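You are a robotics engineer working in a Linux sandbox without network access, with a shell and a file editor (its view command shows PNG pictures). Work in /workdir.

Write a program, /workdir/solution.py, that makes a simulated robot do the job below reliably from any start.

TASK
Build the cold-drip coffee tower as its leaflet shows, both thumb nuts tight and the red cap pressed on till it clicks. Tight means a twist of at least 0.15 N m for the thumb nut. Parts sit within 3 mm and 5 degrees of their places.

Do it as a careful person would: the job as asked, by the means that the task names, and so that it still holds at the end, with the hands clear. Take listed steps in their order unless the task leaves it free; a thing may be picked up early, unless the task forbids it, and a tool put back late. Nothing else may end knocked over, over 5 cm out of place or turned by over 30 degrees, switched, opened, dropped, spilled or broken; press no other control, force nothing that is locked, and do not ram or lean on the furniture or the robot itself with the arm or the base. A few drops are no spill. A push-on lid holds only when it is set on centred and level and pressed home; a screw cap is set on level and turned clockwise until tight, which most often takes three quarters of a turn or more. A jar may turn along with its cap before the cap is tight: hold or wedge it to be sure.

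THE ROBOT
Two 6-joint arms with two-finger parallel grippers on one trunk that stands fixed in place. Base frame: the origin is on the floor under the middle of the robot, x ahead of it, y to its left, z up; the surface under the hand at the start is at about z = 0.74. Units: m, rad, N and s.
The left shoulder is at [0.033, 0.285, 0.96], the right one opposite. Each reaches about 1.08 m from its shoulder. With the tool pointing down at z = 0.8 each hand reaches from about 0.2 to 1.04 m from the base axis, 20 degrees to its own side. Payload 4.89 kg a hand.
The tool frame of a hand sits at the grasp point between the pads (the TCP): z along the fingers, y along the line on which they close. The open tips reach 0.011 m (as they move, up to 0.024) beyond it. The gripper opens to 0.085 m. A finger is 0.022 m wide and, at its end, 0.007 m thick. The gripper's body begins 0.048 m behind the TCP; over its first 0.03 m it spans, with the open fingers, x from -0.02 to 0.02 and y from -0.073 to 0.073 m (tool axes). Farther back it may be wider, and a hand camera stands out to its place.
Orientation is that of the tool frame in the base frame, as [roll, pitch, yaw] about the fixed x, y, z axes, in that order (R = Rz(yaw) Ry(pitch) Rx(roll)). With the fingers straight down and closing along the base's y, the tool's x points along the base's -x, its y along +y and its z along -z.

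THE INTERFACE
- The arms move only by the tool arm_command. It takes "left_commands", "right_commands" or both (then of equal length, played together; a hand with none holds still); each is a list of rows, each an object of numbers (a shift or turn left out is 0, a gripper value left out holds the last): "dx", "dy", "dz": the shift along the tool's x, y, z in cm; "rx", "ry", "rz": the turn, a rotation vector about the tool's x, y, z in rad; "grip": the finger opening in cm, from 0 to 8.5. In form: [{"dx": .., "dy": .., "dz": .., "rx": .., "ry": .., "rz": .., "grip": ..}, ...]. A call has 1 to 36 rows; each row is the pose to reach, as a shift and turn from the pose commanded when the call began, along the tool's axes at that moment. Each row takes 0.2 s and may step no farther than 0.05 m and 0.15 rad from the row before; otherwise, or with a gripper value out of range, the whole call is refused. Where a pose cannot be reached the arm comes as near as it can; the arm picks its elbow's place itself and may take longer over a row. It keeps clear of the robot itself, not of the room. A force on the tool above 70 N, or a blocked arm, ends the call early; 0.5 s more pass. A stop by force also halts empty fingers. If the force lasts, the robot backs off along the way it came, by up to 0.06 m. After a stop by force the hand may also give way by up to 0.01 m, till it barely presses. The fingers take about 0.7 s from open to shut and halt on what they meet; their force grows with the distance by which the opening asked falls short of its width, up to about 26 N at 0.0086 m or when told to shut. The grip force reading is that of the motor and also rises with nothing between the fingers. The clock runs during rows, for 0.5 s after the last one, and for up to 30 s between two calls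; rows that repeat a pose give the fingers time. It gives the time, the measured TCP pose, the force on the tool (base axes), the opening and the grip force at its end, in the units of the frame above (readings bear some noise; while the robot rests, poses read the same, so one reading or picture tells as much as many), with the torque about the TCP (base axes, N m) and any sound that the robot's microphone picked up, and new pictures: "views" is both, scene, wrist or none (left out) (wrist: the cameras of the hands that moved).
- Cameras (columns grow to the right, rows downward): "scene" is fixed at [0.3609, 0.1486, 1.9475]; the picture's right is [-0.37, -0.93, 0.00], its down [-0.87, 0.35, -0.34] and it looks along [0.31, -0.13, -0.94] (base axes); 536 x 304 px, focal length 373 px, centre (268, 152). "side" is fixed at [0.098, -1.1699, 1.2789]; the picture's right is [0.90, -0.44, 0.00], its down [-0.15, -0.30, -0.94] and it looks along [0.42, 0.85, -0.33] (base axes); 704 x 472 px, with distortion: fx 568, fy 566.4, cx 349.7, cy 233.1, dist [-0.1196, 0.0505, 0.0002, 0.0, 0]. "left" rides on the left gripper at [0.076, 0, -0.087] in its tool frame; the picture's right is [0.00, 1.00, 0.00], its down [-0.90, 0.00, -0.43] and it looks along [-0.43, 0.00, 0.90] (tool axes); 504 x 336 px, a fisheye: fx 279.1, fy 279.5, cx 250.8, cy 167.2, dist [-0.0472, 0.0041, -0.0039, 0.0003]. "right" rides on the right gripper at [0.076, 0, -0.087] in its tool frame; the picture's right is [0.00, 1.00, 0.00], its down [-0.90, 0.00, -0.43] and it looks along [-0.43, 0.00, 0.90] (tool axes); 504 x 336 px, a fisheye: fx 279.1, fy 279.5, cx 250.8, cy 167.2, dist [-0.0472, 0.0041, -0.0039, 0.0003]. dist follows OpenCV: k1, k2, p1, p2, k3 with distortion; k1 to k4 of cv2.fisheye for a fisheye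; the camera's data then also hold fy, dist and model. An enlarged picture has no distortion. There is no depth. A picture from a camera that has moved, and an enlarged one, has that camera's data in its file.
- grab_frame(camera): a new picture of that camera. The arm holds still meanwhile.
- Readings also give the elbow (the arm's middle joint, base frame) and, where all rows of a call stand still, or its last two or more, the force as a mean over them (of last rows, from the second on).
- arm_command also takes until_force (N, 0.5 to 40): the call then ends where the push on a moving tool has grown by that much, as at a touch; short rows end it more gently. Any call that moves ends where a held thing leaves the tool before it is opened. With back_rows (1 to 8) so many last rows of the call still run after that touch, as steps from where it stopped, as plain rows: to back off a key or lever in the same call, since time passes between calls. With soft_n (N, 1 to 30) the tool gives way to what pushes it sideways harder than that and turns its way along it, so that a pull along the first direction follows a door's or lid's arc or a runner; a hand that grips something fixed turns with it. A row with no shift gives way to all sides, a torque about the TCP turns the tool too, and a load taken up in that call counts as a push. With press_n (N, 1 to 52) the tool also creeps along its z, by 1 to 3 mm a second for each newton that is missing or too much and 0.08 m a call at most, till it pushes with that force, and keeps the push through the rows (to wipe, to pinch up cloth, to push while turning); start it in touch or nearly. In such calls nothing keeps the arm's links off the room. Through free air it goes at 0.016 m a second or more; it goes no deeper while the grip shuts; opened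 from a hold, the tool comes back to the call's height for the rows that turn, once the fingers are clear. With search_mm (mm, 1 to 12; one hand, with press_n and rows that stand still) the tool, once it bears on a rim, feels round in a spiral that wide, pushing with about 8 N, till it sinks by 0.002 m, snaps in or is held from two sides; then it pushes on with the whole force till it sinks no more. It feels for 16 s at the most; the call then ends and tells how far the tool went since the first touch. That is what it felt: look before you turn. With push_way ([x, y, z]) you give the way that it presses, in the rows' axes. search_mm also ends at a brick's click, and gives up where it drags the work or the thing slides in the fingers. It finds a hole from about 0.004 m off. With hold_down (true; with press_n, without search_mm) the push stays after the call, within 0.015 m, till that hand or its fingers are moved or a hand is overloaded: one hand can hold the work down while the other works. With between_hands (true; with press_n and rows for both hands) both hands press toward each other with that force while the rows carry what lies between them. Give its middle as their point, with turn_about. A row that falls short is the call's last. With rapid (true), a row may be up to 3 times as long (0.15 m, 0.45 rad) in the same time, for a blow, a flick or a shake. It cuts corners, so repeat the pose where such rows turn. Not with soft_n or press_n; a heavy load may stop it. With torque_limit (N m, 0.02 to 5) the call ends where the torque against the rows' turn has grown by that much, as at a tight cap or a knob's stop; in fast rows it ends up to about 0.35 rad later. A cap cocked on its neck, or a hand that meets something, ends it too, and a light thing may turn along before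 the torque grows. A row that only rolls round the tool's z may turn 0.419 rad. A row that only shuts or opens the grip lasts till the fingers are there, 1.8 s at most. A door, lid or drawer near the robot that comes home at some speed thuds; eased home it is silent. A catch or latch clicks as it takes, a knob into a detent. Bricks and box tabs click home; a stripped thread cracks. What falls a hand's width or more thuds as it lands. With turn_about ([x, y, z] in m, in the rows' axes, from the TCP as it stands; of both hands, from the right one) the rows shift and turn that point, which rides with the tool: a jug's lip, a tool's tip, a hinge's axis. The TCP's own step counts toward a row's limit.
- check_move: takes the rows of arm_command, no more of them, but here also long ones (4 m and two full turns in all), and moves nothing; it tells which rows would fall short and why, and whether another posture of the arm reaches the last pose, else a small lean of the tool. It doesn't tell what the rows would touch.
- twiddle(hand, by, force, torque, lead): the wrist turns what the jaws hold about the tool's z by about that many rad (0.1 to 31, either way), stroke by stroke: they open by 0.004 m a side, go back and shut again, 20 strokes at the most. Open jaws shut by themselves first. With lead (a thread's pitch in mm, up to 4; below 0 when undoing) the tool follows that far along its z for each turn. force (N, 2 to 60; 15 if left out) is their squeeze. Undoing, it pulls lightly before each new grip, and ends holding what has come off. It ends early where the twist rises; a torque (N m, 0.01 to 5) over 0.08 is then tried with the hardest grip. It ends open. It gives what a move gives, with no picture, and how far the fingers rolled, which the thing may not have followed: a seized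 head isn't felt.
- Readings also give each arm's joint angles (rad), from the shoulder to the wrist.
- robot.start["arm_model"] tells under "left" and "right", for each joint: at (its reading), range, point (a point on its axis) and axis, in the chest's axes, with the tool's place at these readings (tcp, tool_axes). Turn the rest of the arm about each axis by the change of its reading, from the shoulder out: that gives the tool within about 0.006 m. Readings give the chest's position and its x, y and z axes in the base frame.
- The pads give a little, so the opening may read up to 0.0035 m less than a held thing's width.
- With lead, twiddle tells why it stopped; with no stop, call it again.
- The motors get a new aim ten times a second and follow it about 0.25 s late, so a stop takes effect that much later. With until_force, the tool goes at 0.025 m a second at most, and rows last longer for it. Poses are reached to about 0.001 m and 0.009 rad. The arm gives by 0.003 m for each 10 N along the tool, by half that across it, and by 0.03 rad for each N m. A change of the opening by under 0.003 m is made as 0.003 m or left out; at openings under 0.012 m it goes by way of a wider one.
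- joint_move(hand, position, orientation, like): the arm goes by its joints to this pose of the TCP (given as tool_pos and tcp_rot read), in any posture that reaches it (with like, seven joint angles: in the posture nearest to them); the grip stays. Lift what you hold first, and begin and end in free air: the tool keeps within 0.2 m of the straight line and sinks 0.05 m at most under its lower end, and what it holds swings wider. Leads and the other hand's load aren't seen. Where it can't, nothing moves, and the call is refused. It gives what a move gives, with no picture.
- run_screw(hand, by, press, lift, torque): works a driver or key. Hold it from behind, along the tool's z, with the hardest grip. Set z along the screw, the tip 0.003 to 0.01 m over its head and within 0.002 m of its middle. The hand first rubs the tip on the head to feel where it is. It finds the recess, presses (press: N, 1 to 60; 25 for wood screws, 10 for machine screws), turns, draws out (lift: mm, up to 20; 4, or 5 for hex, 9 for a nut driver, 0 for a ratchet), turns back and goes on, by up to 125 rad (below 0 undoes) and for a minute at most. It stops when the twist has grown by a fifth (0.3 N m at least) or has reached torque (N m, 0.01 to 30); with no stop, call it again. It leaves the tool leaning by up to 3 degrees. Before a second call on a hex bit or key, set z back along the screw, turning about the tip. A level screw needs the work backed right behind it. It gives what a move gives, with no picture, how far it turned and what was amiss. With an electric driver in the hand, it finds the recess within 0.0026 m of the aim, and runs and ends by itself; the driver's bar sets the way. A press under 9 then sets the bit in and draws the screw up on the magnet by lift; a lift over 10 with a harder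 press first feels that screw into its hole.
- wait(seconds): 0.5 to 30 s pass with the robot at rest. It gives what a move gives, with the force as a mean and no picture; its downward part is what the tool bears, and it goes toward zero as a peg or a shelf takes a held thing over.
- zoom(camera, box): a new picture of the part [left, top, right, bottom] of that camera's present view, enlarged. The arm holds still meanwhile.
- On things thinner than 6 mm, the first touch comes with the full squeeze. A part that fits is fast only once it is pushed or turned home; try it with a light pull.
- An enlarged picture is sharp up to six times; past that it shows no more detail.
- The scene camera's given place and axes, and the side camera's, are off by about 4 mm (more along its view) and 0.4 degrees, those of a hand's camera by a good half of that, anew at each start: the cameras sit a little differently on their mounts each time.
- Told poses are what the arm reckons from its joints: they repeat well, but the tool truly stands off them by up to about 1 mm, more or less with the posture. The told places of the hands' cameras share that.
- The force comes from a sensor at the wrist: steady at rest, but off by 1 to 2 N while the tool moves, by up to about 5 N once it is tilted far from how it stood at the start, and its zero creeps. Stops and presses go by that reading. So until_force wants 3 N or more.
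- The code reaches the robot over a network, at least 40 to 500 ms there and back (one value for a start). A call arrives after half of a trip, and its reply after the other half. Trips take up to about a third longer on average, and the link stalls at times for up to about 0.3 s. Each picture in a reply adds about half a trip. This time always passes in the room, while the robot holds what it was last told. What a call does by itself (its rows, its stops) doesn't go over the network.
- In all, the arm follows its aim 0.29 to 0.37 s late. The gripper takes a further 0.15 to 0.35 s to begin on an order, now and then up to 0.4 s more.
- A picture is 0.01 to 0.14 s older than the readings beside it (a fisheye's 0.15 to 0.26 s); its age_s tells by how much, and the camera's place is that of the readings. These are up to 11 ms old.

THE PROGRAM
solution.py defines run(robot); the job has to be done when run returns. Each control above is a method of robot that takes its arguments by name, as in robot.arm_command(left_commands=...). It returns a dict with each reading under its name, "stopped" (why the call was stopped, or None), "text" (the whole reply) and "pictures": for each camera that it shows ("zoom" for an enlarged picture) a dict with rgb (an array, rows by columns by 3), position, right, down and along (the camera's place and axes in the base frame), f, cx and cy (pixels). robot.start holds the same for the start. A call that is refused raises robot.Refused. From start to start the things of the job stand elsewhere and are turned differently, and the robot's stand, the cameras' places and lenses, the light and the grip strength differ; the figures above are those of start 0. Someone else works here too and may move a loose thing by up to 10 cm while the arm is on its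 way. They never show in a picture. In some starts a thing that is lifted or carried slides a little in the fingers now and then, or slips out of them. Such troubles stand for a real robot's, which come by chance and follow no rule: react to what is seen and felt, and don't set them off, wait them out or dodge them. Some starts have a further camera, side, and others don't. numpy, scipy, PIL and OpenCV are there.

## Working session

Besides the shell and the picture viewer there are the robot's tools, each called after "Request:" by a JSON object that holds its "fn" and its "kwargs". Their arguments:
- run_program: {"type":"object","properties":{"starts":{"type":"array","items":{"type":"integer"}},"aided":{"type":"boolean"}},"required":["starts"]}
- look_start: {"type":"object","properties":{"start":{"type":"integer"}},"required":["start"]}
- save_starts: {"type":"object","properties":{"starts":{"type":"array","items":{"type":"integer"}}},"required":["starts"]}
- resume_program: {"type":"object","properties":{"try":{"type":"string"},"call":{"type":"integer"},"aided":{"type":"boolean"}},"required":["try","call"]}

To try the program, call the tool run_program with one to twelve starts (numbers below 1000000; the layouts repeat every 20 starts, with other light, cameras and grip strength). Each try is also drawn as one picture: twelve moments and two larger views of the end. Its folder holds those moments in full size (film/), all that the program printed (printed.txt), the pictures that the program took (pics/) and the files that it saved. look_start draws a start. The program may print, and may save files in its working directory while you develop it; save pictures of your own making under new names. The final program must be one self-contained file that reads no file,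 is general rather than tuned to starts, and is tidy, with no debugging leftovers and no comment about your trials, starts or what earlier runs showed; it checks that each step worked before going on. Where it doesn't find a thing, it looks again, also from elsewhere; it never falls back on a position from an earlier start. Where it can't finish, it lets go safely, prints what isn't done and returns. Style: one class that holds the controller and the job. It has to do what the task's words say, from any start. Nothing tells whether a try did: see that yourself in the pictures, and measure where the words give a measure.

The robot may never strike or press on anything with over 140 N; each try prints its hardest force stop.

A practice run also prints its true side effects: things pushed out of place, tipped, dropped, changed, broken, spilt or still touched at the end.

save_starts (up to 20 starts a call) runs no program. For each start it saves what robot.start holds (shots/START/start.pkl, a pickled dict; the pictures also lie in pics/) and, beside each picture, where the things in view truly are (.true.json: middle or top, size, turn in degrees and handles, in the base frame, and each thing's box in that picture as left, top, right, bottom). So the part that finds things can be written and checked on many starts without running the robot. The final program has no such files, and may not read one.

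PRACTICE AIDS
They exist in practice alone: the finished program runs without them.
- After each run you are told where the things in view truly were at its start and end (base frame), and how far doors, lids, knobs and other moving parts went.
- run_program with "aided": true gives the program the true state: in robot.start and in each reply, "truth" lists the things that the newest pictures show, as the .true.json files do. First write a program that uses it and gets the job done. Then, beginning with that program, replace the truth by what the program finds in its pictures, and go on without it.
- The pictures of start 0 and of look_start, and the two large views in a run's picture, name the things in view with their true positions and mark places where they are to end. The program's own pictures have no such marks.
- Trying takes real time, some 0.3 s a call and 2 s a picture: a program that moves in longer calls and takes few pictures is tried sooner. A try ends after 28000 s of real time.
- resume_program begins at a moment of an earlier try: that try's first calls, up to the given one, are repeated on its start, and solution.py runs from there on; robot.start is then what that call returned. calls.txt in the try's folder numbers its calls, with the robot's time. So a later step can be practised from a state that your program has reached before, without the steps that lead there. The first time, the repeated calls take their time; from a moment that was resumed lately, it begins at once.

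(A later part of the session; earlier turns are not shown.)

Request:
{"fn": "run_program", "kwargs": {"starts": [0,1,2,3,4,5,6,7,8,10,15,16], "aided": true}}

```text
start 0: the program ran to its end; ended at 74 s after 50 calls; force stops 0; side effects: none; picture: runs/009_start0/film.png
truly, at the start (base frame, m): drip tower base middle [0.616, 0.105, 0.763], turned -84.0 degrees; small carafe middle [0.784, 0.509, 0.784], turned 71.0 degrees; drip collar middle [0.56, 0.345, 0.753], turned -90.0 degrees; lower post middle [0.79, -0.13, 0.815], turned -90.0 degrees; upper post middle [0.79, -0.25, 0.805], turned -90.0 degrees; lower post middle [0.79, -0.19, 0.815], turned -90.0 degrees; upper post middle [0.79, -0.31, 0.805], turned -90.0 degrees; dark shelf middle [0.71, -0.215, 0.758], turned -90.0 degrees; pale shelf middle [0.568, -0.358, 0.756], turned 9.0 degrees; amber grounds glass middle [0.778, 0.385, 0.788], turned -90.0 degrees; stone filter middle [0.675, 0.487, 0.773], turned -90.0 degrees; drip spreader middle [0.574, 0.518, 0.755], turned -88.0 degrees; blue water glass middle [0.66, 0.568, 0.791], turned -95.0 degrees; drip valve middle [0.725, 0.32, 0.809], turned -90.0 degrees; tank lid middle [0.571, 0.438, 0.753], turned -88.0 degrees; thumb nut middle [0.546, -0.108, 0.752], turned 104.0 degrees
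truly, at the end (base frame, m): drip tower base middle [0.616, 0.105, 0.763], turned -84.0 degrees; small carafe middle [0.784, 0.509, 0.784], turned 71.0 degrees; drip collar middle [0.56, 0.345, 0.753], turned -90.0 degrees; lower post middle [0.79, -0.13, 0.815], turned -90.0 degrees; upper post middle [0.79, -0.25, 0.805], turned -90.0 degrees; lower post middle [0.79, -0.19, 0.815], turned -90.0 degrees; upper post middle [0.79, -0.31, 0.805], turned -90.0 degrees; dark shelf middle [0.71, -0.215, 0.758], turned -90.0 degrees; pale shelf middle [0.568, -0.358, 0.756], turned 9.0 degrees; amber grounds glass middle [0.778, 0.385, 0.788], turned -90.0 degrees; stone filter middle [0.675, 0.487, 0.773], turned -90.0 degrees; drip spreader middle [0.574, 0.518, 0.755], turned -88.0 degrees; blue water glass middle [0.66, 0.568, 0.791], turned -95.0 degrees; drip valve middle [0.725, 0.32, 0.809], turned -90.0 degrees; tank lid middle [0.571, 0.438, 0.753], turned -88.0 degrees; thumb nut middle [0.546, -0.108, 0.752], turned 104.0 degrees
83

start 1: the program ran to its end; ended at 67 s after 50 calls; force stops 0; side effects: none; picture: runs/009_start1/film.png
truly, at the start (base frame, m): drip tower base middle [0.663, -0.007, 0.763], turned -106.0 degrees; small carafe middle [0.775, 0.387, 0.784], turned -90.0 degrees; drip collar middle [0.56, 0.245, 0.753], turned -90.0 degrees; lower post middle [0.792, -0.238, 0.815], turned -91.0 degrees; upper post middle [0.79, -0.358, 0.805], turned -91.0 degrees; lower post middle [0.791, -0.298, 0.815], turned -91.0 degrees; upper post middle [0.789, -0.418, 0.805], turned -91.0 degrees; dark shelf middle [0.715, -0.423, 0.759], turned 85.0 degrees; pale shelf middle [0.618, -0.32, 0.758], turned -91.0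 degrees; amber grounds glass middle [0.778, 0.285, 0.788], turned -90.0 degrees; stone filter middle [0.672, 0.363, 0.773], turned 44.0 degrees; drip spreader middle [0.585, 0.357, 0.754], turned 51.0 degrees; blue water glass middle [0.647, 0.252, 0.795], turned -127.0 degrees; drip valve middle [0.725, 0.22, 0.809], turned -90.0 degrees; tank lid middle [0.606, 0.472, 0.752], turned 142.0 degrees; thumb nut middle [0.556, -0.207, 0.752], turned 27.0 degrees
truly, at the end (base frame, m): drip tower base middle [0.663, -0.007, 0.763], turned -106.0 degrees; small carafe middle [0.775, 0.387, 0.784], turned -90.0 degrees; drip collar middle [0.56, 0.245, 0.753], turned -90.0 degrees; lower post middle [0.792, -0.238, 0.815], turned -91.0 degrees; upper post middle [0.79, -0.358, 0.805], turned -91.0 degrees; lower post middle [0.791, -0.298, 0.815], turned -91.0 degrees; upper post middle [0.789, -0.418, 0.805], turned -91.0 degrees; dark shelf middle [0.715, -0.423, 0.759], turned 85.0 degrees; pale shelf middle [0.618, -0.32, 0.758], turned -91.0 degrees; amber grounds glass middle [0.778, 0.285, 0.788], turned -90.0 degrees; stone filter middle [0.672, 0.363, 0.773], turned 44.0 degrees; drip spreader middle [0.585, 0.357, 0.754], turned 51.0 degrees; blue water glass middle [0.647, 0.252, 0.795], turned -127.0 degrees; drip valve middle [0.725, 0.22, 0.809], turned -90.0 degrees; tank lid middle [0.606, 0.472, 0.752], turned 142.0 degrees; thumb nut middle [0.556, -0.207, 0.752], turned 27.0 degrees
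73

start 2: the program ran to its end; ended at 90 s after 73 calls; force stops 0; side effects: none; picture: runs/009_start2/film.png
truly, at the start (base frame, m): drip tower base middle [0.63, 0.096, 0.763], turned -90.0 degrees; small carafe middle [0.762, 0.511, 0.784], turned -57.0 degrees; drip collar middle [0.56, 0.345, 0.753], turned -90.0 degrees; lower post middle [0.79, -0.13, 0.815], turned -90.0 degrees; upper post middle [0.79, -0.25, 0.805], turned -90.0 degrees; lower post middle [0.79, -0.19, 0.815], turned -90.0 degrees; upper post middle [0.79, -0.31, 0.805], turned -90.0 degrees; dark shelf middle [0.71, -0.215, 0.758], turned -90.0 degrees; pale shelf middle [0.618, -0.215, 0.758], turned -90.0 degrees; amber grounds glass middle [0.778, 0.385, 0.788], turned -90.0 degrees; stone filter middle [0.675, 0.487, 0.773], turned -90.0 degrees; drip spreader middle [0.569, 0.507, 0.754], turned 128.0 degrees; blue water glass middle [0.68, 0.397, 0.795], turned -90.0 degrees; drip valve middle [0.725, 0.32, 0.809], turned -90.0 degrees; tank lid middle [0.585, 0.415, 0.753], turned -90.0 degrees; thumb nut middle [0.536, -0.124, 0.752], turned -44.0 degrees
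truly, at the end (base frame, m): drip tower base middle [0.63, 0.096, 0.763], turned -90.0 degrees; small carafe middle [0.762, 0.511, 0.784], turned -57.0 degrees; drip collar middle [0.56, 0.345, 0.753], turned -90.0 degrees; lower post middle [0.79, -0.13, 0.815], turned -90.0 degrees; upper post middle [0.79, -0.25, 0.805], turned -90.0 degrees; lower post middle [0.79, -0.19, 0.815], turned -90.0 degrees; upper post middle [0.79, -0.31, 0.805], turned -90.0 degrees; dark shelf middle [0.71, -0.215, 0.758], turned -90.0 degrees; pale shelf middle [0.618, -0.215, 0.758], turned -90.0 degrees; amber grounds glass middle [0.778, 0.385, 0.788], turned -90.0 degrees; stone filter middle [0.675, 0.487, 0.773], turned -90.0 degrees; drip spreader middle [0.569, 0.507, 0.754], turned 128.0 degrees; blue water glass middle [0.68, 0.397, 0.795], turned -90.0 degrees; drip valve middle [0.725, 0.32, 0.809], turned -90.0 degrees; tank lid middle [0.585, 0.415, 0.753], turned -90.0 degrees; thumb nut middle [0.536, -0.124, 0.752], turned -44.0 degrees
105

start 3: the program ran to its end; ended at 77 s after 50 calls; force stops 0; side effects: none; picture: runs/009_start3/film.png
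truly, at the start (base frame, m): drip tower base middle [0.779, 0.003, 0.763], turned -85.0 degrees; small carafe middle [0.892, 0.391, 0.784], turned -96.0 degrees; drip collar middle [0.697, 0.26, 0.753], turned -90.0 degrees; lower post middle [0.89, -0.23, 0.815], turned -90.0 degrees; upper post middle [0.89, -0.35, 0.805], turned -90.0 degrees; lower post middle [0.89, -0.29, 0.815], turned -90.0 degrees; upper post middle [0.89, -0.41, 0.805], turned -90.0 degrees; dark shelf middle [0.81, -0.315, 0.758], turned -90.0 degrees; pale shelf middle [0.718, -0.315, 0.758], turned -90.0 degrees; amber grounds glass middle [0.94, 0.272, 0.788], turned -73.0 degrees; stone filter middle [0.797, 0.435, 0.773], turned -47.0 degrees; drip spreader middle [0.713, 0.402, 0.754], turned -90.0 degrees; blue water glass middle [0.817, 0.311, 0.795], turned -90.0 degrees; drip valve middle [0.862, 0.234, 0.809], turned -90.0 degrees; tank lid middle [0.722, 0.33, 0.753], turned -90.0 degrees; thumb nut middle [0.634, -0.23, 0.752], turned 28.0 degrees
truly, at the end (base frame, m): drip tower base middle [0.779, 0.003, 0.763], turned -85.0 degrees; small carafe middle [0.892, 0.391, 0.784], turned -96.0 degrees; drip collar middle [0.697, 0.26, 0.753], turned -90.0 degrees; lower post middle [0.89, -0.23, 0.815], turned -90.0 degrees; upper post middle [0.89, -0.35, 0.805], turned -90.0 degrees; lower post middle [0.89, -0.29, 0.815], turned -90.0 degrees; upper post middle [0.89, -0.41, 0.805], turned -90.0 degrees; dark shelf middle [0.81, -0.315, 0.758], turned -90.0 degrees; pale shelf middle [0.718, -0.315, 0.758], turned -90.0 degrees; amber grounds glass middle [0.94, 0.272, 0.788], turned -73.0 degrees; stone filter middle [0.797, 0.435, 0.773], turned -47.0 degrees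; drip spreader middle [0.713, 0.402, 0.754], turned -90.0 degrees; blue water glass middle [0.817, 0.311, 0.795], turned -90.0 degrees; drip valve middle [0.862, 0.234, 0.809], turned -90.0 degrees; tank lid middle [0.722, 0.33, 0.753], turned -90.0 degrees; thumb nut middle [0.634, -0.23, 0.752], turned 28.0 degrees
79

start 4: the program ran to its end; ended at 79 s after 50 calls; force stops 0; side effects: none; picture: runs/009_start4/film.png
truly, at the start (base frame, m): drip tower base middle [0.803, 0.131, 0.763], turned -111.0 degrees; small carafe middle [0.875, 0.487, 0.784], turned -90.0 degrees; drip collar middle [0.66, 0.345, 0.753], turned -90.0 degrees; lower post middle [0.89, -0.13, 0.815], turned -90.0 degrees; upper post middle [0.89, -0.25, 0.805], turned -90.0 degrees; lower post middle [0.89, -0.19, 0.815], turned -90.0 degrees; upper post middle [0.89, -0.31, 0.805], turned -90.0 degrees; dark shelf middle [0.81, -0.356, 0.758], turned -103.0 degrees; pale shelf middle [0.718, -0.215, 0.758], turned -90.0 degrees; amber grounds glass middle [0.878, 0.385, 0.788], turned -90.0 degrees; stone filter middle [0.775, 0.487, 0.773], turned -90.0 degrees; drip spreader middle [0.675, 0.487, 0.754], turned -90.0 degrees; blue water glass middle [0.705, 0.568, 0.791], turned -159.0 degrees; drip valve middle [0.825, 0.32, 0.809], turned -90.0 degrees; tank lid middle [0.734, 0.362, 0.753], turned -101.0 degrees; thumb nut middle [0.835, -0.14, 0.752], turned -162.0 degrees
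truly, at the end (base frame, m): drip tower base middle [0.803, 0.131, 0.763], turned -111.0 degrees; small carafe middle [0.875, 0.487, 0.784], turned -90.0 degrees; drip collar middle [0.66, 0.345, 0.753], turned -90.0 degrees; lower post middle [0.89, -0.13, 0.815], turned -90.0 degrees; upper post middle [0.89, -0.25, 0.805], turned -90.0 degrees; lower post middle [0.89, -0.19, 0.815], turned -90.0 degrees; upper post middle [0.89, -0.31, 0.805], turned -90.0 degrees; dark shelf middle [0.81, -0.356, 0.758], turned -103.0 degrees; pale shelf middle [0.718, -0.215, 0.758], turned -90.0 degrees; amber grounds glass middle [0.878, 0.385, 0.788], turned -90.0 degrees; stone filter middle [0.775, 0.487, 0.773], turned -90.0 degrees; drip spreader middle [0.675, 0.487, 0.754], turned -90.0 degrees; blue water glass middle [0.705, 0.568, 0.791], turned -159.0 degrees; drip valve middle [0.825, 0.32, 0.809], turned -90.0 degrees; tank lid middle [0.734, 0.362, 0.753], turned -101.0 degrees; thumb nut middle [0.835, -0.14, 0.752], turned -162.0 degrees
87

start 5: the program ran to its end; ended at 70 s after 50 calls; force stops 0; side effects: none; picture: runs/009_start5/film.png
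truly, at the start (base frame, m): drip tower base middle [0.815, 0.19, 0.763], turned -55.0 degrees; small carafe middle [0.872, 0.545, 0.784], turned -88.0 degrees; drip collar middle [0.66, 0.397, 0.753], turned -88.0 degrees; lower post middle [0.89, -0.08, 0.815], turned -90.0 degrees; upper post middle [0.89, -0.2, 0.805], turned -90.0 degrees; lower post middle [0.89, -0.14, 0.815], turned -90.0 degrees; upper post middle [0.89, -0.26, 0.805], turned -90.0 degrees; dark shelf middle [0.827, -0.201, 0.758], turned -84.0 degrees; pale shelf middle [0.718, -0.165, 0.758], turned -90.0 degrees; amber grounds glass middle [0.843, 0.621, 0.784], turned -97.0 degrees; stone filter middle [0.751, 0.551, 0.773], turned 28.0 degrees; drip spreader middle [0.672, 0.54, 0.754], turned -88.0 degrees; blue water glass middle [0.757, 0.411, 0.795], turned -86.0 degrees; drip valve middle [0.826, 0.377, 0.809], turned -88.0 degrees; tank lid middle [0.684, 0.468, 0.753], turned -88.0 degrees; thumb nut middle [0.648, -0.085, 0.752], turned -90.0 degrees
truly, at the end (base frame, m): drip tower base middle [0.815, 0.19, 0.763], turned -55.0 degrees; small carafe middle [0.872, 0.545, 0.784], turned -88.0 degrees; drip collar middle [0.66, 0.397, 0.753], turned -88.0 degrees; lower post middle [0.89, -0.08, 0.815], turned -90.0 degrees; upper post middle [0.89, -0.2, 0.805], turned -90.0 degrees; lower post middle [0.89, -0.14, 0.815], turned -90.0 degrees; upper post middle [0.89, -0.26, 0.805], turned -90.0 degrees; dark shelf middle [0.827, -0.201, 0.758], turned -84.0 degrees; pale shelf middle [0.718, -0.165, 0.758], turned -90.0 degrees; amber grounds glass middle [0.843, 0.621, 0.784], turned -97.0 degrees; stone filter middle [0.751, 0.551, 0.773], turned 28.0 degrees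; drip spreader middle [0.672, 0.54, 0.754], turned -88.0 degrees; blue water glass middle [0.757, 0.411, 0.795], turned -86.0 degrees; drip valve middle [0.826, 0.377, 0.809], turned -88.0 degrees; tank lid middle [0.684, 0.468, 0.753], turned -88.0 degrees; thumb nut middle [0.648, -0.085, 0.752], turned -90.0 degrees
75

start 6: the program ran to its end; ended at 61 s after 50 calls; force stops 0; side effects: none; picture: runs/009_start6/film.png
truly, at the start (base frame, m): drip tower base middle [0.737, 0.075, 0.763], turned -87.0 degrees; small carafe middle [0.816, 0.492, 0.784], turned 15.0 degrees; drip collar middle [0.605, 0.321, 0.753], turned -86.0 degrees; lower post middle [0.84, -0.18, 0.815], turned -90.0 degrees; upper post middle [0.84, -0.3, 0.805], turned -90.0 degrees; lower post middle [0.84, -0.24, 0.815], turned -90.0 degrees; upper post middle [0.84, -0.36, 0.805], turned -90.0 degrees; dark shelf middle [0.621, -0.231, 0.759], turned 176.0 degrees; pale shelf middle [0.876, -0.423, 0.753], turned 2.0 degrees; amber grounds glass middle [0.82, 0.376, 0.788], turned -86.0 degrees; stone filter middle [0.737, 0.457, 0.773], turned -101.0 degrees; drip spreader middle [0.599, 0.491, 0.754], turned -63.0 degrees; blue water glass middle [0.721, 0.381, 0.795], turned -86.0 degrees; drip valve middle [0.772, 0.308, 0.809], turned -86.0 degrees; tank lid middle [0.625, 0.393, 0.753], turned -86.0 degrees; thumb nut middle [0.574, -0.153, 0.752], turned -125.0 degrees
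truly, at the end (base frame, m): drip tower base middle [0.737, 0.075, 0.763], turned -87.0 degrees; small carafe middle [0.816, 0.492, 0.784], turned 15.0 degrees; drip collar middle [0.605, 0.321, 0.753], turned -86.0 degrees; lower post middle [0.84, -0.18, 0.815], turned -90.0 degrees; upper post middle [0.84, -0.3, 0.805], turned -90.0 degrees; lower post middle [0.84, -0.24, 0.815], turned -90.0 degrees; upper post middle [0.84, -0.36, 0.805], turned -90.0 degrees; dark shelf middle [0.621, -0.231, 0.759], turned 176.0 degrees; pale shelf middle [0.876, -0.423, 0.753], turned 2.0 degrees; amber grounds glass middle [0.82, 0.376, 0.788], turned -86.0 degrees; stone filter middle [0.737, 0.457, 0.773], turned -101.0 degrees; drip spreader middle [0.599, 0.491, 0.754], turned -63.0 degrees; blue water glass middle [0.721, 0.381, 0.795], turned -86.0 degrees; drip valve middle [0.772, 0.308, 0.809], turned -86.0 degrees; tank lid middle [0.625, 0.393, 0.753], turned -86.0 degrees; thumb nut middle [0.574, -0.153, 0.752], turned -125.0 degrees
71

start 7: the program ran to its end; ended at 76 s after 50 calls; force stops 0; side effects: none; picture: runs/009_start7/film.png
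truly, at the start (base frame, m): drip tower base middle [0.606, 0.023, 0.763], turned -102.0 degrees; small carafe middle [0.699, 0.451, 0.784], turned -99.0 degrees; drip collar middle [0.51, 0.295, 0.753], turned -90.0 degrees; lower post middle [0.74, -0.18, 0.815], turned -90.0 degrees; upper post middle [0.74, -0.3, 0.805], turned -90.0 degrees; lower post middle [0.74, -0.24, 0.815], turned -90.0 degrees; upper post middle [0.74, -0.36, 0.805], turned -90.0 degrees; dark shelf middle [0.68, -0.447, 0.746], turned 7.0 degrees; pale shelf middle [0.568, -0.265, 0.758], turned -90.0 degrees; amber grounds glass middle [0.763, 0.358, 0.788], turned -6.0 degrees; stone filter middle [0.625, 0.437, 0.773], turned -90.0 degrees; drip spreader middle [0.494, 0.47, 0.755], turned -23.0 degrees; blue water glass middle [0.67, 0.359, 0.795], turned 69.0 degrees; drip valve middle [0.675, 0.27, 0.809], turned -90.0 degrees; tank lid middle [0.535, 0.365, 0.753], turned -90.0 degrees; thumb nut middle [0.498, -0.185, 0.752], turned -90.0 degrees
truly, at the end (base frame, m): drip tower base middle [0.606, 0.023, 0.763], turned -102.0 degrees; small carafe middle [0.699, 0.451, 0.784], turned -99.0 degrees; drip collar middle [0.51, 0.295, 0.753], turned -90.0 degrees; lower post middle [0.74, -0.18, 0.815], turned -90.0 degrees; upper post middle [0.74, -0.3, 0.805], turned -90.0 degrees; lower post middle [0.74, -0.24, 0.815], turned -90.0 degrees; upper post middle [0.74, -0.36, 0.805], turned -90.0 degrees; dark shelf middle [0.68, -0.447, 0.746], turned 7.0 degrees; pale shelf middle [0.568, -0.265, 0.758], turned -90.0 degrees; amber grounds glass middle [0.763, 0.358, 0.788], turned -6.0 degrees; stone filter middle [0.625, 0.437, 0.773], turned -90.0 degrees; drip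 spreader middle [0.494, 0.47, 0.755], turned -23.0 degrees; blue water glass middle [0.67, 0.359, 0.795], turned 69.0 degrees; drip valve middle [0.675, 0.27, 0.809], turned -90.0 degrees; tank lid middle [0.535, 0.365, 0.753], turned -90.0 degrees; thumb nut middle [0.498, -0.185, 0.752], turned -90.0 degrees
79

start 8: the program ran to its end; ended at 79 s after 50 calls; force stops 0; side effects: none; picture: runs/009_start8/film.png
truly, at the start (base frame, m): drip tower base middle [0.665, 0.098, 0.763], turned -56.0 degrees; small carafe middle [0.786, 0.446, 0.784], turned -176.0 degrees; drip collar middle [0.56, 0.345, 0.753], turned -90.0 degrees; lower post middle [0.79, -0.13, 0.815], turned -90.0 degrees; upper post middle [0.79, -0.25, 0.805], turned -90.0 degrees; lower post middle [0.79, -0.19, 0.815], turned -90.0 degrees; upper post middle [0.79, -0.31, 0.805], turned -90.0 degrees; dark shelf middle [0.71, -0.215, 0.758], turned -90.0 degrees; pale shelf middle [0.637, -0.21, 0.758], turned 88.0 degrees; amber grounds glass middle [0.811, 0.35, 0.788], turned -165.0 degrees; stone filter middle [0.675, 0.487, 0.773], turned -90.0 degrees; drip spreader middle [0.575, 0.573, 0.753], turned 3.0 degrees; blue water glass middle [0.658, 0.574, 0.791], turned -66.0 degrees; drip valve middle [0.725, 0.32, 0.809], turned -90.0 degrees; tank lid middle [0.553, 0.467, 0.753], turned 21.0 degrees; thumb nut middle [0.548, -0.135, 0.752], turned -90.0 degrees
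truly, at the end (base frame, m): drip tower base middle [0.665, 0.098, 0.763], turned -56.0 degrees; small carafe middle [0.786, 0.446, 0.784], turned -176.0 degrees; drip collar middle [0.56, 0.345, 0.753], turned -90.0 degrees; lower post middle [0.79, -0.13, 0.815], turned -90.0 degrees; upper post middle [0.79, -0.25, 0.805], turned -90.0 degrees; lower post middle [0.79, -0.19, 0.815], turned -90.0 degrees; upper post middle [0.79, -0.31, 0.805], turned -90.0 degrees; dark shelf middle [0.71, -0.215, 0.758], turned -90.0 degrees; pale shelf middle [0.637, -0.21, 0.758], turned 88.0 degrees; amber grounds glass middle [0.811, 0.35, 0.788], turned -165.0 degrees; stone filter middle [0.675, 0.487, 0.773], turned -90.0 degrees; drip spreader middle [0.575, 0.573, 0.753], turned 3.0 degrees; blue water glass middle [0.658, 0.574, 0.791], turned -66.0 degrees; drip valve middle [0.725, 0.32, 0.809], turned -90.0 degrees; tank lid middle [0.553, 0.467, 0.753], turned 21.0 degrees; thumb nut middle [0.548, -0.135, 0.752], turned -90.0 degrees
85

start 10: the program ran to its end; ended at 68 s after 50 calls; force stops 0; side effects: none; picture: runs/009_start10/film.png
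truly, at the start (base frame, m): drip tower base middle [0.699, 0.023, 0.763], turned -101.0 degrees; small carafe middle [0.875, 0.437, 0.784], turned -90.0 degrees; drip collar middle [0.66, 0.295, 0.753], turned -90.0 degrees; lower post middle [0.89, -0.18, 0.815], turned -90.0 degrees; upper post middle [0.89, -0.3, 0.805], turned -90.0 degrees; lower post middle [0.89, -0.24, 0.815], turned -90.0 degrees; upper post middle [0.89, -0.36, 0.805], turned -90.0 degrees; dark shelf middle [0.81, -0.265, 0.758], turned -90.0 degrees; pale shelf middle [0.718, -0.265, 0.758], turned -90.0 degrees; amber grounds glass middle [0.878, 0.335, 0.788], turned -90.0 degrees; stone filter middle [0.684, 0.524, 0.769], turned -150.0 degrees; drip spreader middle [0.787, 0.522, 0.753], turned -57.0 degrees; blue water glass middle [0.794, 0.394, 0.795], turned 1.0 degrees; drip valve middle [0.825, 0.27, 0.809], turned -90.0 degrees; tank lid middle [0.682, 0.427, 0.753], turned -6.0 degrees; thumb nut middle [0.648, -0.185, 0.752], turned -90.0 degrees
truly, at the end (base frame, m): drip tower base middle [0.699, 0.023, 0.763], turned -101.0 degrees; small carafe middle [0.875, 0.437, 0.784], turned -90.0 degrees; drip collar middle [0.66, 0.295, 0.753], turned -90.0 degrees; lower post middle [0.89, -0.18, 0.815], turned -90.0 degrees; upper post middle [0.89, -0.3, 0.805], turned -90.0 degrees; lower post middle [0.89, -0.24, 0.815], turned -90.0 degrees; upper post middle [0.89, -0.36, 0.805], turned -90.0 degrees; dark shelf middle [0.81, -0.265, 0.758], turned -90.0 degrees; pale shelf middle [0.718, -0.265, 0.758], turned -90.0 degrees; amber grounds glass middle [0.878, 0.335, 0.788], turned -90.0 degrees; stone filter middle [0.684, 0.524, 0.769], turned -150.0 degrees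; drip spreader middle [0.787, 0.522, 0.753], turned -57.0 degrees; blue water glass middle [0.794, 0.394, 0.795], turned 1.0 degrees; drip valve middle [0.825, 0.27, 0.809], turned -90.0 degrees; tank lid middle [0.682, 0.427, 0.753], turned -6.0 degrees; thumb nut middle [0.648, -0.185, 0.752], turned -90.0 degrees
73

start 15: the program ran to its end; ended at 84 s after 50 calls; force stops 0; side effects: none; picture: runs/009_start15/film.png
truly, at the start (base frame, m): drip tower base middle [0.839, 0.024, 0.763], turned -54.0 degrees; small carafe middle [0.94, 0.47, 0.784], turned 95.0 degrees; drip collar middle [0.731, 0.304, 0.753], turned -90.0 degrees; lower post middle [0.94, -0.18, 0.815], turned -90.0 degrees; upper post middle [0.94, -0.3, 0.805], turned -90.0 degrees; lower post middle [0.94, -0.24, 0.815], turned -90.0 degrees; upper post middle [0.94, -0.36, 0.805], turned -90.0 degrees; dark shelf middle [0.86, -0.265, 0.758], turned -90.0 degrees; pale shelf middle [0.726, -0.414, 0.757], turned 73.0 degrees; amber grounds glass middle [0.949, 0.345, 0.788], turned -90.0 degrees; stone filter middle [0.822, 0.432, 0.773], turned 4.0 degrees; drip spreader middle [0.705, 0.467, 0.755], turned -145.0 degrees; blue water glass middle [0.851, 0.357, 0.795], turned -90.0 degrees; drip valve middle [0.896, 0.28, 0.809], turned -90.0 degrees; tank lid middle [0.756, 0.374, 0.753], turned -90.0 degrees; thumb nut middle [0.68, -0.156, 0.752], turned 44.0 degrees
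truly, at the end (base frame, m): drip tower base middle [0.839, 0.024, 0.763], turned -54.0 degrees; small carafe middle [0.94, 0.47, 0.784], turned 95.0 degrees; drip collar middle [0.731, 0.304, 0.753], turned -90.0 degrees; lower post middle [0.94, -0.18, 0.815], turned -90.0 degrees; upper post middle [0.94, -0.3, 0.805], turned -90.0 degrees; lower post middle [0.94, -0.24, 0.815], turned -90.0 degrees; upper post middle [0.94, -0.36, 0.805], turned -90.0 degrees; dark shelf middle [0.86, -0.265, 0.758], turned -90.0 degrees; pale shelf middle [0.726, -0.414, 0.757], turned 73.0 degrees; amber grounds glass middle [0.949, 0.345, 0.788], turned -90.0 degrees; stone filter middle [0.822, 0.432, 0.773], turned 4.0 degrees; drip spreader middle [0.705, 0.467, 0.755], turned -145.0 degrees; blue water glass middle [0.851, 0.357, 0.795], turned -90.0 degrees; drip valve middle [0.896, 0.28, 0.809], turned -90.0 degrees; tank lid middle [0.756, 0.374, 0.753], turned -90.0 degrees; thumb nut middle [0.68, -0.156, 0.752], turned 44.0 degrees
87

start 16: the program ran to its end; ended at 75 s after 50 calls; force stops 0; side effects: none; picture: runs/009_start16/film.png
truly, at the start (base frame, m): drip tower base middle [0.69, 0.021, 0.763], turned -101.0 degrees; small carafe middle [0.906, 0.452, 0.784], turned -94.0 degrees; drip collar middle [0.683, 0.324, 0.753], turned -94.0 degrees; lower post middle [0.89, -0.18, 0.815], turned -90.0 degrees; upper post middle [0.89, -0.3, 0.805], turned -90.0 degrees; lower post middle [0.89, -0.24, 0.815], turned -90.0 degrees; upper post middle [0.89, -0.36, 0.805], turned -90.0 degrees; dark shelf middle [0.798, -0.434, 0.746], turned -179.0 degrees; pale shelf middle [0.718, -0.265, 0.758], turned -90.0 degrees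; amber grounds glass middle [0.903, 0.35, 0.788], turned -94.0 degrees; stone filter middle [0.807, 0.459, 0.773], turned -94.0 degrees; drip spreader middle [0.731, 0.484, 0.754], turned -70.0 degrees; blue water glass middle [0.806, 0.368, 0.795], turned -94.0 degrees; drip valve middle [0.846, 0.289, 0.809], turned -94.0 degrees; tank lid middle [0.712, 0.392, 0.753], turned -94.0 degrees; thumb nut middle [0.816, -0.183, 0.752], turned 157.0 degrees
truly, at the end (base frame, m): drip tower base middle [0.69, 0.021, 0.763], turned -101.0 degrees; small carafe middle [0.906, 0.452, 0.784], turned -94.0 degrees; drip collar middle [0.683, 0.324, 0.753], turned -94.0 degrees; lower post middle [0.89, -0.18, 0.815], turned -90.0 degrees; upper post middle [0.89, -0.3, 0.805], turned -90.0 degrees; lower post middle [0.89, -0.24, 0.815], turned -90.0 degrees; upper post middle [0.89, -0.36, 0.805], turned -90.0 degrees; dark shelf middle [0.798, -0.434, 0.746], turned -179.0 degrees; pale shelf middle [0.718, -0.265, 0.758], turned -90.0 degrees; amber grounds glass middle [0.903, 0.35, 0.788], turned -94.0 degrees; stone filter middle [0.807, 0.459, 0.773], turned -94.0 degrees; drip spreader middle [0.731, 0.484, 0.754], turned -70.0 degrees; blue water glass middle [0.806, 0.368, 0.795], turned -94.0 degrees; drip valve middle [0.846, 0.289, 0.809], turned -94.0 degrees; tank lid middle [0.712, 0.392, 0.753], turned -94.0 degrees; thumb nut middle [0.816, -0.183, 0.752], turned 157.0 degrees
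80
```

```bash
cd /workdir && ls && cat vis.py && cat shapes.py && cat lib0.py
```

```text
dims.py
dump.py
lib0.py
mont.py
pics
prof.py
runs
shapes.py
shots
shots.py
solution.py
start0
vis.py
import numpy as np, cv2, json
from types import SimpleNamespace as NS
from scipy.spatial.transform import Rotation as Rot
from PIL import Image
MM=1e-3
MOUNT_P=np.array([0.0755,0,-0.0877]); _a=np.arcsin(0.4305)
MOUNT_R=np.array([[0,1,0],[-np.cos(_a),0,-np.sin(_a)],[-np.sin(_a),0,np.cos(_a)]]).T
def rotv(v): return Rot.from_rotvec(v).as_matrix()
def load(f):
    c=json.load(open(f[:-4]+'.json')); c['rgb']=np.array(Image.open(f).convert('RGB')); return c
def view(pic,cal=np.zeros(6)):
    R=Rot.from_matrix(np.array([pic['right'],pic['down'],pic['along']]).T).as_matrix(); C=np.array(pic['position'],float)
    v=NS(rgb=pic['rgb'],f=pic['f'],fy=pic.get('fy',pic['f']),cx=pic['cx'],cy=pic['cy'],dist=pic.get('dist') if pic.get('model')=='fisheye' else None,C0=C,R0=R)
    v.tR=R@MOUNT_R.T; v.tp=C-v.tR@MOUNT_P
    v.img=cv2.GaussianBlur(np.log(pic['rgb'].astype(np.float32)+25),(0,0),0.9)
    setcal(v,cal); return v
def setcal(v,cal): v.C=v.C0+v.R0@cal[:3]; v.R=v.R0@rotv(cal[3:])
def project(v,X):
    q=(X-v.C)@v.R; z=np.maximum(q[...,2:],1e-4); xy=q[...,:2]/z
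    if v.dist is not None:
        r=np.linalg.norm(xy,axis=-1,keepdims=True)+1e-9; t=np.arctan(r); t2=t*t; k=v.dist
        xy=xy*t*(1+t2*(k[0]+t2*(k[1]+t2*(k[2]+t2*k[3]))))/r
    return xy*[v.f,v.fy]+[v.cx-0.5,v.cy-0.5]
# piece: (round, x, stretch, solid, profile)
def outline(shape,eye,step=1.5):
    P=[];T=[];K=[]
    def line(a,b,k):
        a=np.array(a,float);b=np.array(b,float);L=np.linalg.norm(b-a)
        if L<2.5: return
        n=max(1,int(L/step)); s=(np.arange(n)[:,None]+.5)/n
        P.append(a+s*(b-a));T.append(np.tile((b-a)/L,(n,1)));K.extend([k]*n)
    for pi,(rnd,x,st,solid,prof) in enumerate(shape):
        for i,(r,z) in enumerate(prof):
            if rnd:
                n=max(12,int(6.28*r/step)); a=np.arange(n)*2*np.pi/n
                P.append(np.c_[x+r*np.cos(a),r*np.sin(a),np.full(n,z)]);T.append(np.c_[-np.sin(a),np.cos(a),0*a]);K.extend([(pi,i,i)]*n)
            else:
                c=[(x+sx*(r+st),sy*r,z) for sx,sy in((1,1),(-1,1),(-1,-1),(1,-1))]
                for j in range(4): line(c[j],c[j-1],(pi,i,i))
        for i,((r0,z0),(r1,z1)) in enumerate(zip(prof,prof[1:])):
            if z1<=z0: continue
            if rnd:
                d=np.hypot(eye[0]-x,eye[1]); c=(r0+(r1-r0)*(eye[2]-z0)/(z1-z0))/max(d,1e-6)
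                if abs(c)<1:
                    for a in np.arctan2(eye[1],eye[0]-x)+np.arccos(c)*np.array([1,-1]):
                        line((x+r0*np.cos(a),r0*np.sin(a),z0),(x+r1*np.cos(a),r1*np.sin(a),z1),(pi,i,i+1))
            else:
                for sx,sy in((1,1),(-1,1),(-1,-1),(1,-1)): line((x+sx*(r0+st),sy*r0,z0),(x+sx*(r1+st),sy*r1,z1),(pi,i,i+1))
    P=np.vstack(P);T=np.vstack(T);K=np.array(K)
    d=eye-P; d/=np.linalg.norm(d,axis=1)[:,None]
    Q=P[:,None]+d[:,None]*np.geomspace(0.5,160,30)[:,None]
    hid=np.zeros(len(P),bool)
    for rnd,x,st,solid,prof in shape:
        if solid:
            r,z=np.array(prof,float).T
            rad=np.hypot(Q[...,0]-x,Q[...,1]) if rnd else np.maximum(abs(Q[...,0]-x)-st,abs(Q[...,1]))
            hid|=((rad<np.interp(Q[...,2],z+1e-6*np.arange(len(z)),r)-.12)&(Q[...,2]>z[0]+.12)&(Q[...,2]<z[-1]-.12)).any(1)
    return P[~hid]*MM,T[~hid],K[~hid]
def tip(w): return 0.011-0.0431+np.sqrt(0.0572**2-(w/2-0.005)**2)
def fingers(v,X,w):
    o=(v.C-v.tp)@v.tR; q=(X-v.tp)@v.tR; e=tip(w); hid=np.zeros(len(X),bool)
    for lo,hi in(((-.0115,w/2-.0003,e-.038),(.0115,w/2+.008,e+.0005)),((-.008,w/2+.007,e-.06),(.008,w/2+.016,e-.007)),((-.015,w/2+.002,-.06),(.015,w/2+.032,e-.04)),((-.03,0,-.09),(.03,.075,-.048))):
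        for s in(1,-1):
            f=np.array([1,s,1]); d=(q-o)*f+1e-12; a=(lo-o*f)/d;b=(hi-o*f)/d
            t0=np.minimum(a,b).max(1);t1=np.maximum(a,b).min(1); hid|=(t0<t1)&(t0<1)&(t1>0)
    return hid
def samples(v,shape,p,R,w=None):
    scale=v.f/np.linalg.norm(p-v.C)*MM
    P,T,K=outline(shape,(v.C-p)@R/MM,max(0.8,7/scale))
    X=P@R.T+p; uv=project(v,X); H,W=v.img.shape[:2]
    ok=(uv>3).all(1)&(uv<[W-4,H-4]).all(1)
    if w is not None: ok&=~fingers(v,X,w)
    X=X[ok];uv=uv[ok];T=T[ok]@R.T
    D=np.stack([(project(v,X+e*1e-4)-uv)/1e-4 for e in np.eye(3)],2)
    t=np.einsum('nij,nj->ni',D,T); t/=np.linalg.norm(t,axis=1)[:,None]+1e-9
    n=np.c_[-t[:,1],t[:,0]]
    return NS(X=X,uv=uv,t=t,n=n,g=np.einsum('ni,nij->nj',n,D),K=K[ok],D=D)
def peaks(v,s,L):
    o=np.arange(-L-1.5,L+2)
    prof=0
    for k in(-3,-1,1,3):
        q=(s.uv[:,None]+s.n[:,None]*o[:,None]+s.t[:,None]*k).astype(np.float32)
        prof=prof+cv2.remap(v.img,q[...,0],q[...,1],cv2.INTER_LINEAR,borderMode=cv2.BORDER_REPLICATE)/4
    g=np.linalg.norm(np.diff(prof,axis=1),axis=2)
    a,b,c=g[:,:-2],g[:,1:-1],g[:,2:]
    floor=2.2*np.percentile(g,35)+0.001
    w=np.where((b>=a)&(b>c),np.clip(1-floor/(b+1e-9),0,1),0)
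    return np.arange(-L,L+1)+np.clip(0.5*(a-c)/np.minimum(a-2*b+c,-1e-9),-.5,.5),w
def draw(v,shape,p,R,w=None,k=2):
    s=samples(v,shape,p,R,w); im=cv2.resize(v.rgb,None,fx=k,fy=k,interpolation=cv2.INTER_CUBIC)
    for u in s.uv: cv2.circle(im,tuple(int(x) for x in ((u+.5)*k-.5)*16),int(16*1.0),(0,255,0),-1,cv2.LINE_AA,4)
    return im
def jac(s,p): return np.c_[s.g,np.cross(s.X-p,s.g)]
def settle(J,off,wt,A,b,sig0,gain):
    """EM: J (N,k) px per unit, off/wt (N,S) edge offsets and strengths, prior A d = b."""
    d=np.zeros(J.shape[1]); AA=A.T@A; Ab=A.T@b
    for sig in np.r_[np.geomspace(max(sig0,0.8),0.8,9),0.8,0.8]:
        w=wt*np.exp(-0.5*((off-(J@d)[:,None])/sig)**2); m=w.sum(1)
        tgt=(w*off).sum(1)/(m+1e-9); c=m/(m+0.25)*gain
        d=np.linalg.solve((J.T*c)@J+AA,(J.T*c)@tgt+Ab)
    return d,np.minimum((wt*(abs(off-(J@d)[:,None])<1.3)).max(1)/0.4,1)
def coarse(J,off,wt,dirs,rng,cell):
    L=wt.shape[1]//2
    E=cv2.GaussianBlur(np.pad(wt,((0,0),(1,1))).astype(np.float32),(0,1),max(cell*0.6,0.7),sigmaY=0.01)
    E[:,0]=E[:,-1]=0
    B=J@dirs; st=cell/np.maximum(np.percentile(abs(B),90,axis=0),1e-9)
    grid=np.stack(np.meshgrid(*[np.arange(-int(r/s),int(r/s)+1)*s for r,s in zip(rng,st)]),-1).reshape(-1,len(st))
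    idx=np.clip(np.rint(grid@B.T).astype(int)+L+1,0,2*L+2)
    sc=E[np.arange(len(E)),idx].mean(1)
    return dirs@grid[sc.argmax()]
SH={
'collar':[(1,0,0,1,[(19,0),(20.4,1.5),(20.4,8),(25,8),(25,19)]),(1,0,0,0,[(13,19)])],
'spreader':[(1,0,0,1,[(23,0),(24.4,1.5),(24.4,7),(28,7),(28,20)]),(1,0,0,0,[(25.7,20)])],
'lid':[(1,0,0,1,[(23,0),(24.4,1.5),(24.4,7.5),(29,7.5),(29,16.5),(27.8,18)]),(1,0,0,0,[(5,18)])],
'blue':[(1,0,0,1,[(17,0),(19,2),(19,22.5),(28,22.5),(28,102)]),(1,0,0,0,[(25,102)])],
'amber':[(1,0,0,1,[(14.5,0),(16.5,2),(16.5,22.3),(28,22.3),(28,88)]),(1,0,0,0,[(25,88)])],
'carafe':[(1,0,0,0,[(33,0),(33,49),(24,64.5),(24,80)]),(1,0,0,0,[(21,80)])],
'valve':[(1,0,0,1,[(3.4,0),(5.4,2),(5.4,28),(11,28),(11,32.7),(4,32.7),(4,129),(3,130)])],
'filter':[(1,0,0,1,[(22.5,0),(24,1.5),(24,4.6),(23,5.6),(2.5,5.6),(2.5,43.7),(6.5,43.7),(6.5,56.5),(5,58)])],
'lower':[(0,0,0,1,[(12,0),(12,108),(6,108),(6,140),(4.5,142)])],
'upper':[(0,0,0,1,[(12,0),(12,101.5)]),(1,0,0,1,[(4,101.5),(4,122),(3,123)])],
'nut':[(1,0,0,1,[(9,0),(9,4),(12.7,4),(12.7,15.2),(12.3,16)]),(1,0,0,0,[(4.8,16)])],
'dark':[(0,0,63,1,[(29,0),(29,12)]),(1,0,0,0,[(17.3,12)]),(0,70,0,0,[(7.2,12)]),(0,-70,0,0,[(7.2,12)])],
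'pale':[(0,0,63,1,[(29,0),(29,12)]),(1,0,0,0,[(19.8,12)]),(1,70,0,0,[(5.2,12)]),(1,-70,0,0,[(5.2,12)])],
'cap':[(1,0,0,1,[(10,0),(10,14),(9,16)])],
'base':[(0,0,43,1,[(62,0),(62,22)]),(1,0,0,0,[(38,25)]),(1,0,0,0,[(34,25)]),(0,70,0,1,[(6,22),(6,44),(4.5,46)]),(0,-70,0,1,[(6,22),(6,44),(4.5,46)])],
}
import numpy as np, cv2, time, pickle
from scipy.spatial.transform import Rotation as Rot
def frame(yaw=0.,pitch=0.):
    # yaw 0: closing along y, camera toward the robot; pitch>0: fingers lean forward
    return Rot.from_euler('z',yaw).as_matrix()@Rot.from_euler('y',-pitch).as_matrix()@np.diag([-1.,1,-1])
CAMP=np.array([0.076,0,-0.087]); CAMA=np.array([-0.43,0,0.9028])
class Bot:
    def __init__(s,robot):
        s.r=robot; s.st=dict(robot.start)
    def upd(s,d):
        s.st.update(d); return d
    def pose(s,h):
        return np.array(s.st[h+'_tool_pos']),Rot.from_euler('xyz',s.st[h+'_tcp_rot']).as_matrix()
    def move(s,h,p=None,R=None,grip=None,step=0.04,rstep=0.13,**kw):
        while True:
            p0,R0=s.pose(h)
            if p is None:p=p0
            if R is None:R=R0
            d=R0.T@(np.array(p)-p0); w=Rot.from_matrix(R0.T@R).as_rotvec()
            n=max(1,int(np.ceil(max(np.linalg.norm(d)/step,np.linalg.norm(w)/rstep))))
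            rows=[]
            for i in range(1,min(n,36)+1):
                a=d*i/n*100;b=w*i/n
                row=dict(dx=a[0],dy=a[1],dz=a[2],rx=b[0],ry=b[1],rz=b[2])
                if grip is not None: row['grip']=grip*100
                rows.append({k:float(v) for k,v in row.items()})
            o=s.upd(s.r.arm_command(**{h+'_commands':rows},**kw))
            if n<=36 or o['stopped']: return o
    def aim(s,h,target,dist,yaw,pitch):
        R=frame(yaw,pitch); c=np.array(target)-R@CAMA*dist
        return s.move(h,c-R@CAMP,R)
    def zoom(s,h,k,c=(250.8,167.2)):
        w,hh=252/k,168/k
        return s.r.zoom(camera=h,box=[c[0]-w,c[1]-hh,c[0]+w,c[1]+hh])['pictures']['zoom']
    def zoom_at(s,h,P,size):
        # zoom on world point P, covering `size` m
        p,R=s.pose(h); c=p+R@CAMP
        Rc=R@np.array([[0,1,0],[-0.9028,0,-0.43],[-0.43,0,0.9028]]).T
        q=Rc.T@(np.array(P)-c); r=np.hypot(q[0],q[1]); th=np.arctan2(r,q[2])
        td=th*(1-0.0472*th**2+0.0041*th**4); u=250.8+279.1*td*q[0]/max(r,1e-9); v=167.2+279.5*td*q[1]/max(r,1e-9)
        w=max(42,279*size/2/np.linalg.norm(q))
        return s.r.zoom(camera=h,box=[float(max(0,u-w)),float(max(0,v-w)),float(min(504,u+w)),float(min(336,v+w))])['pictures']['zoom']
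```

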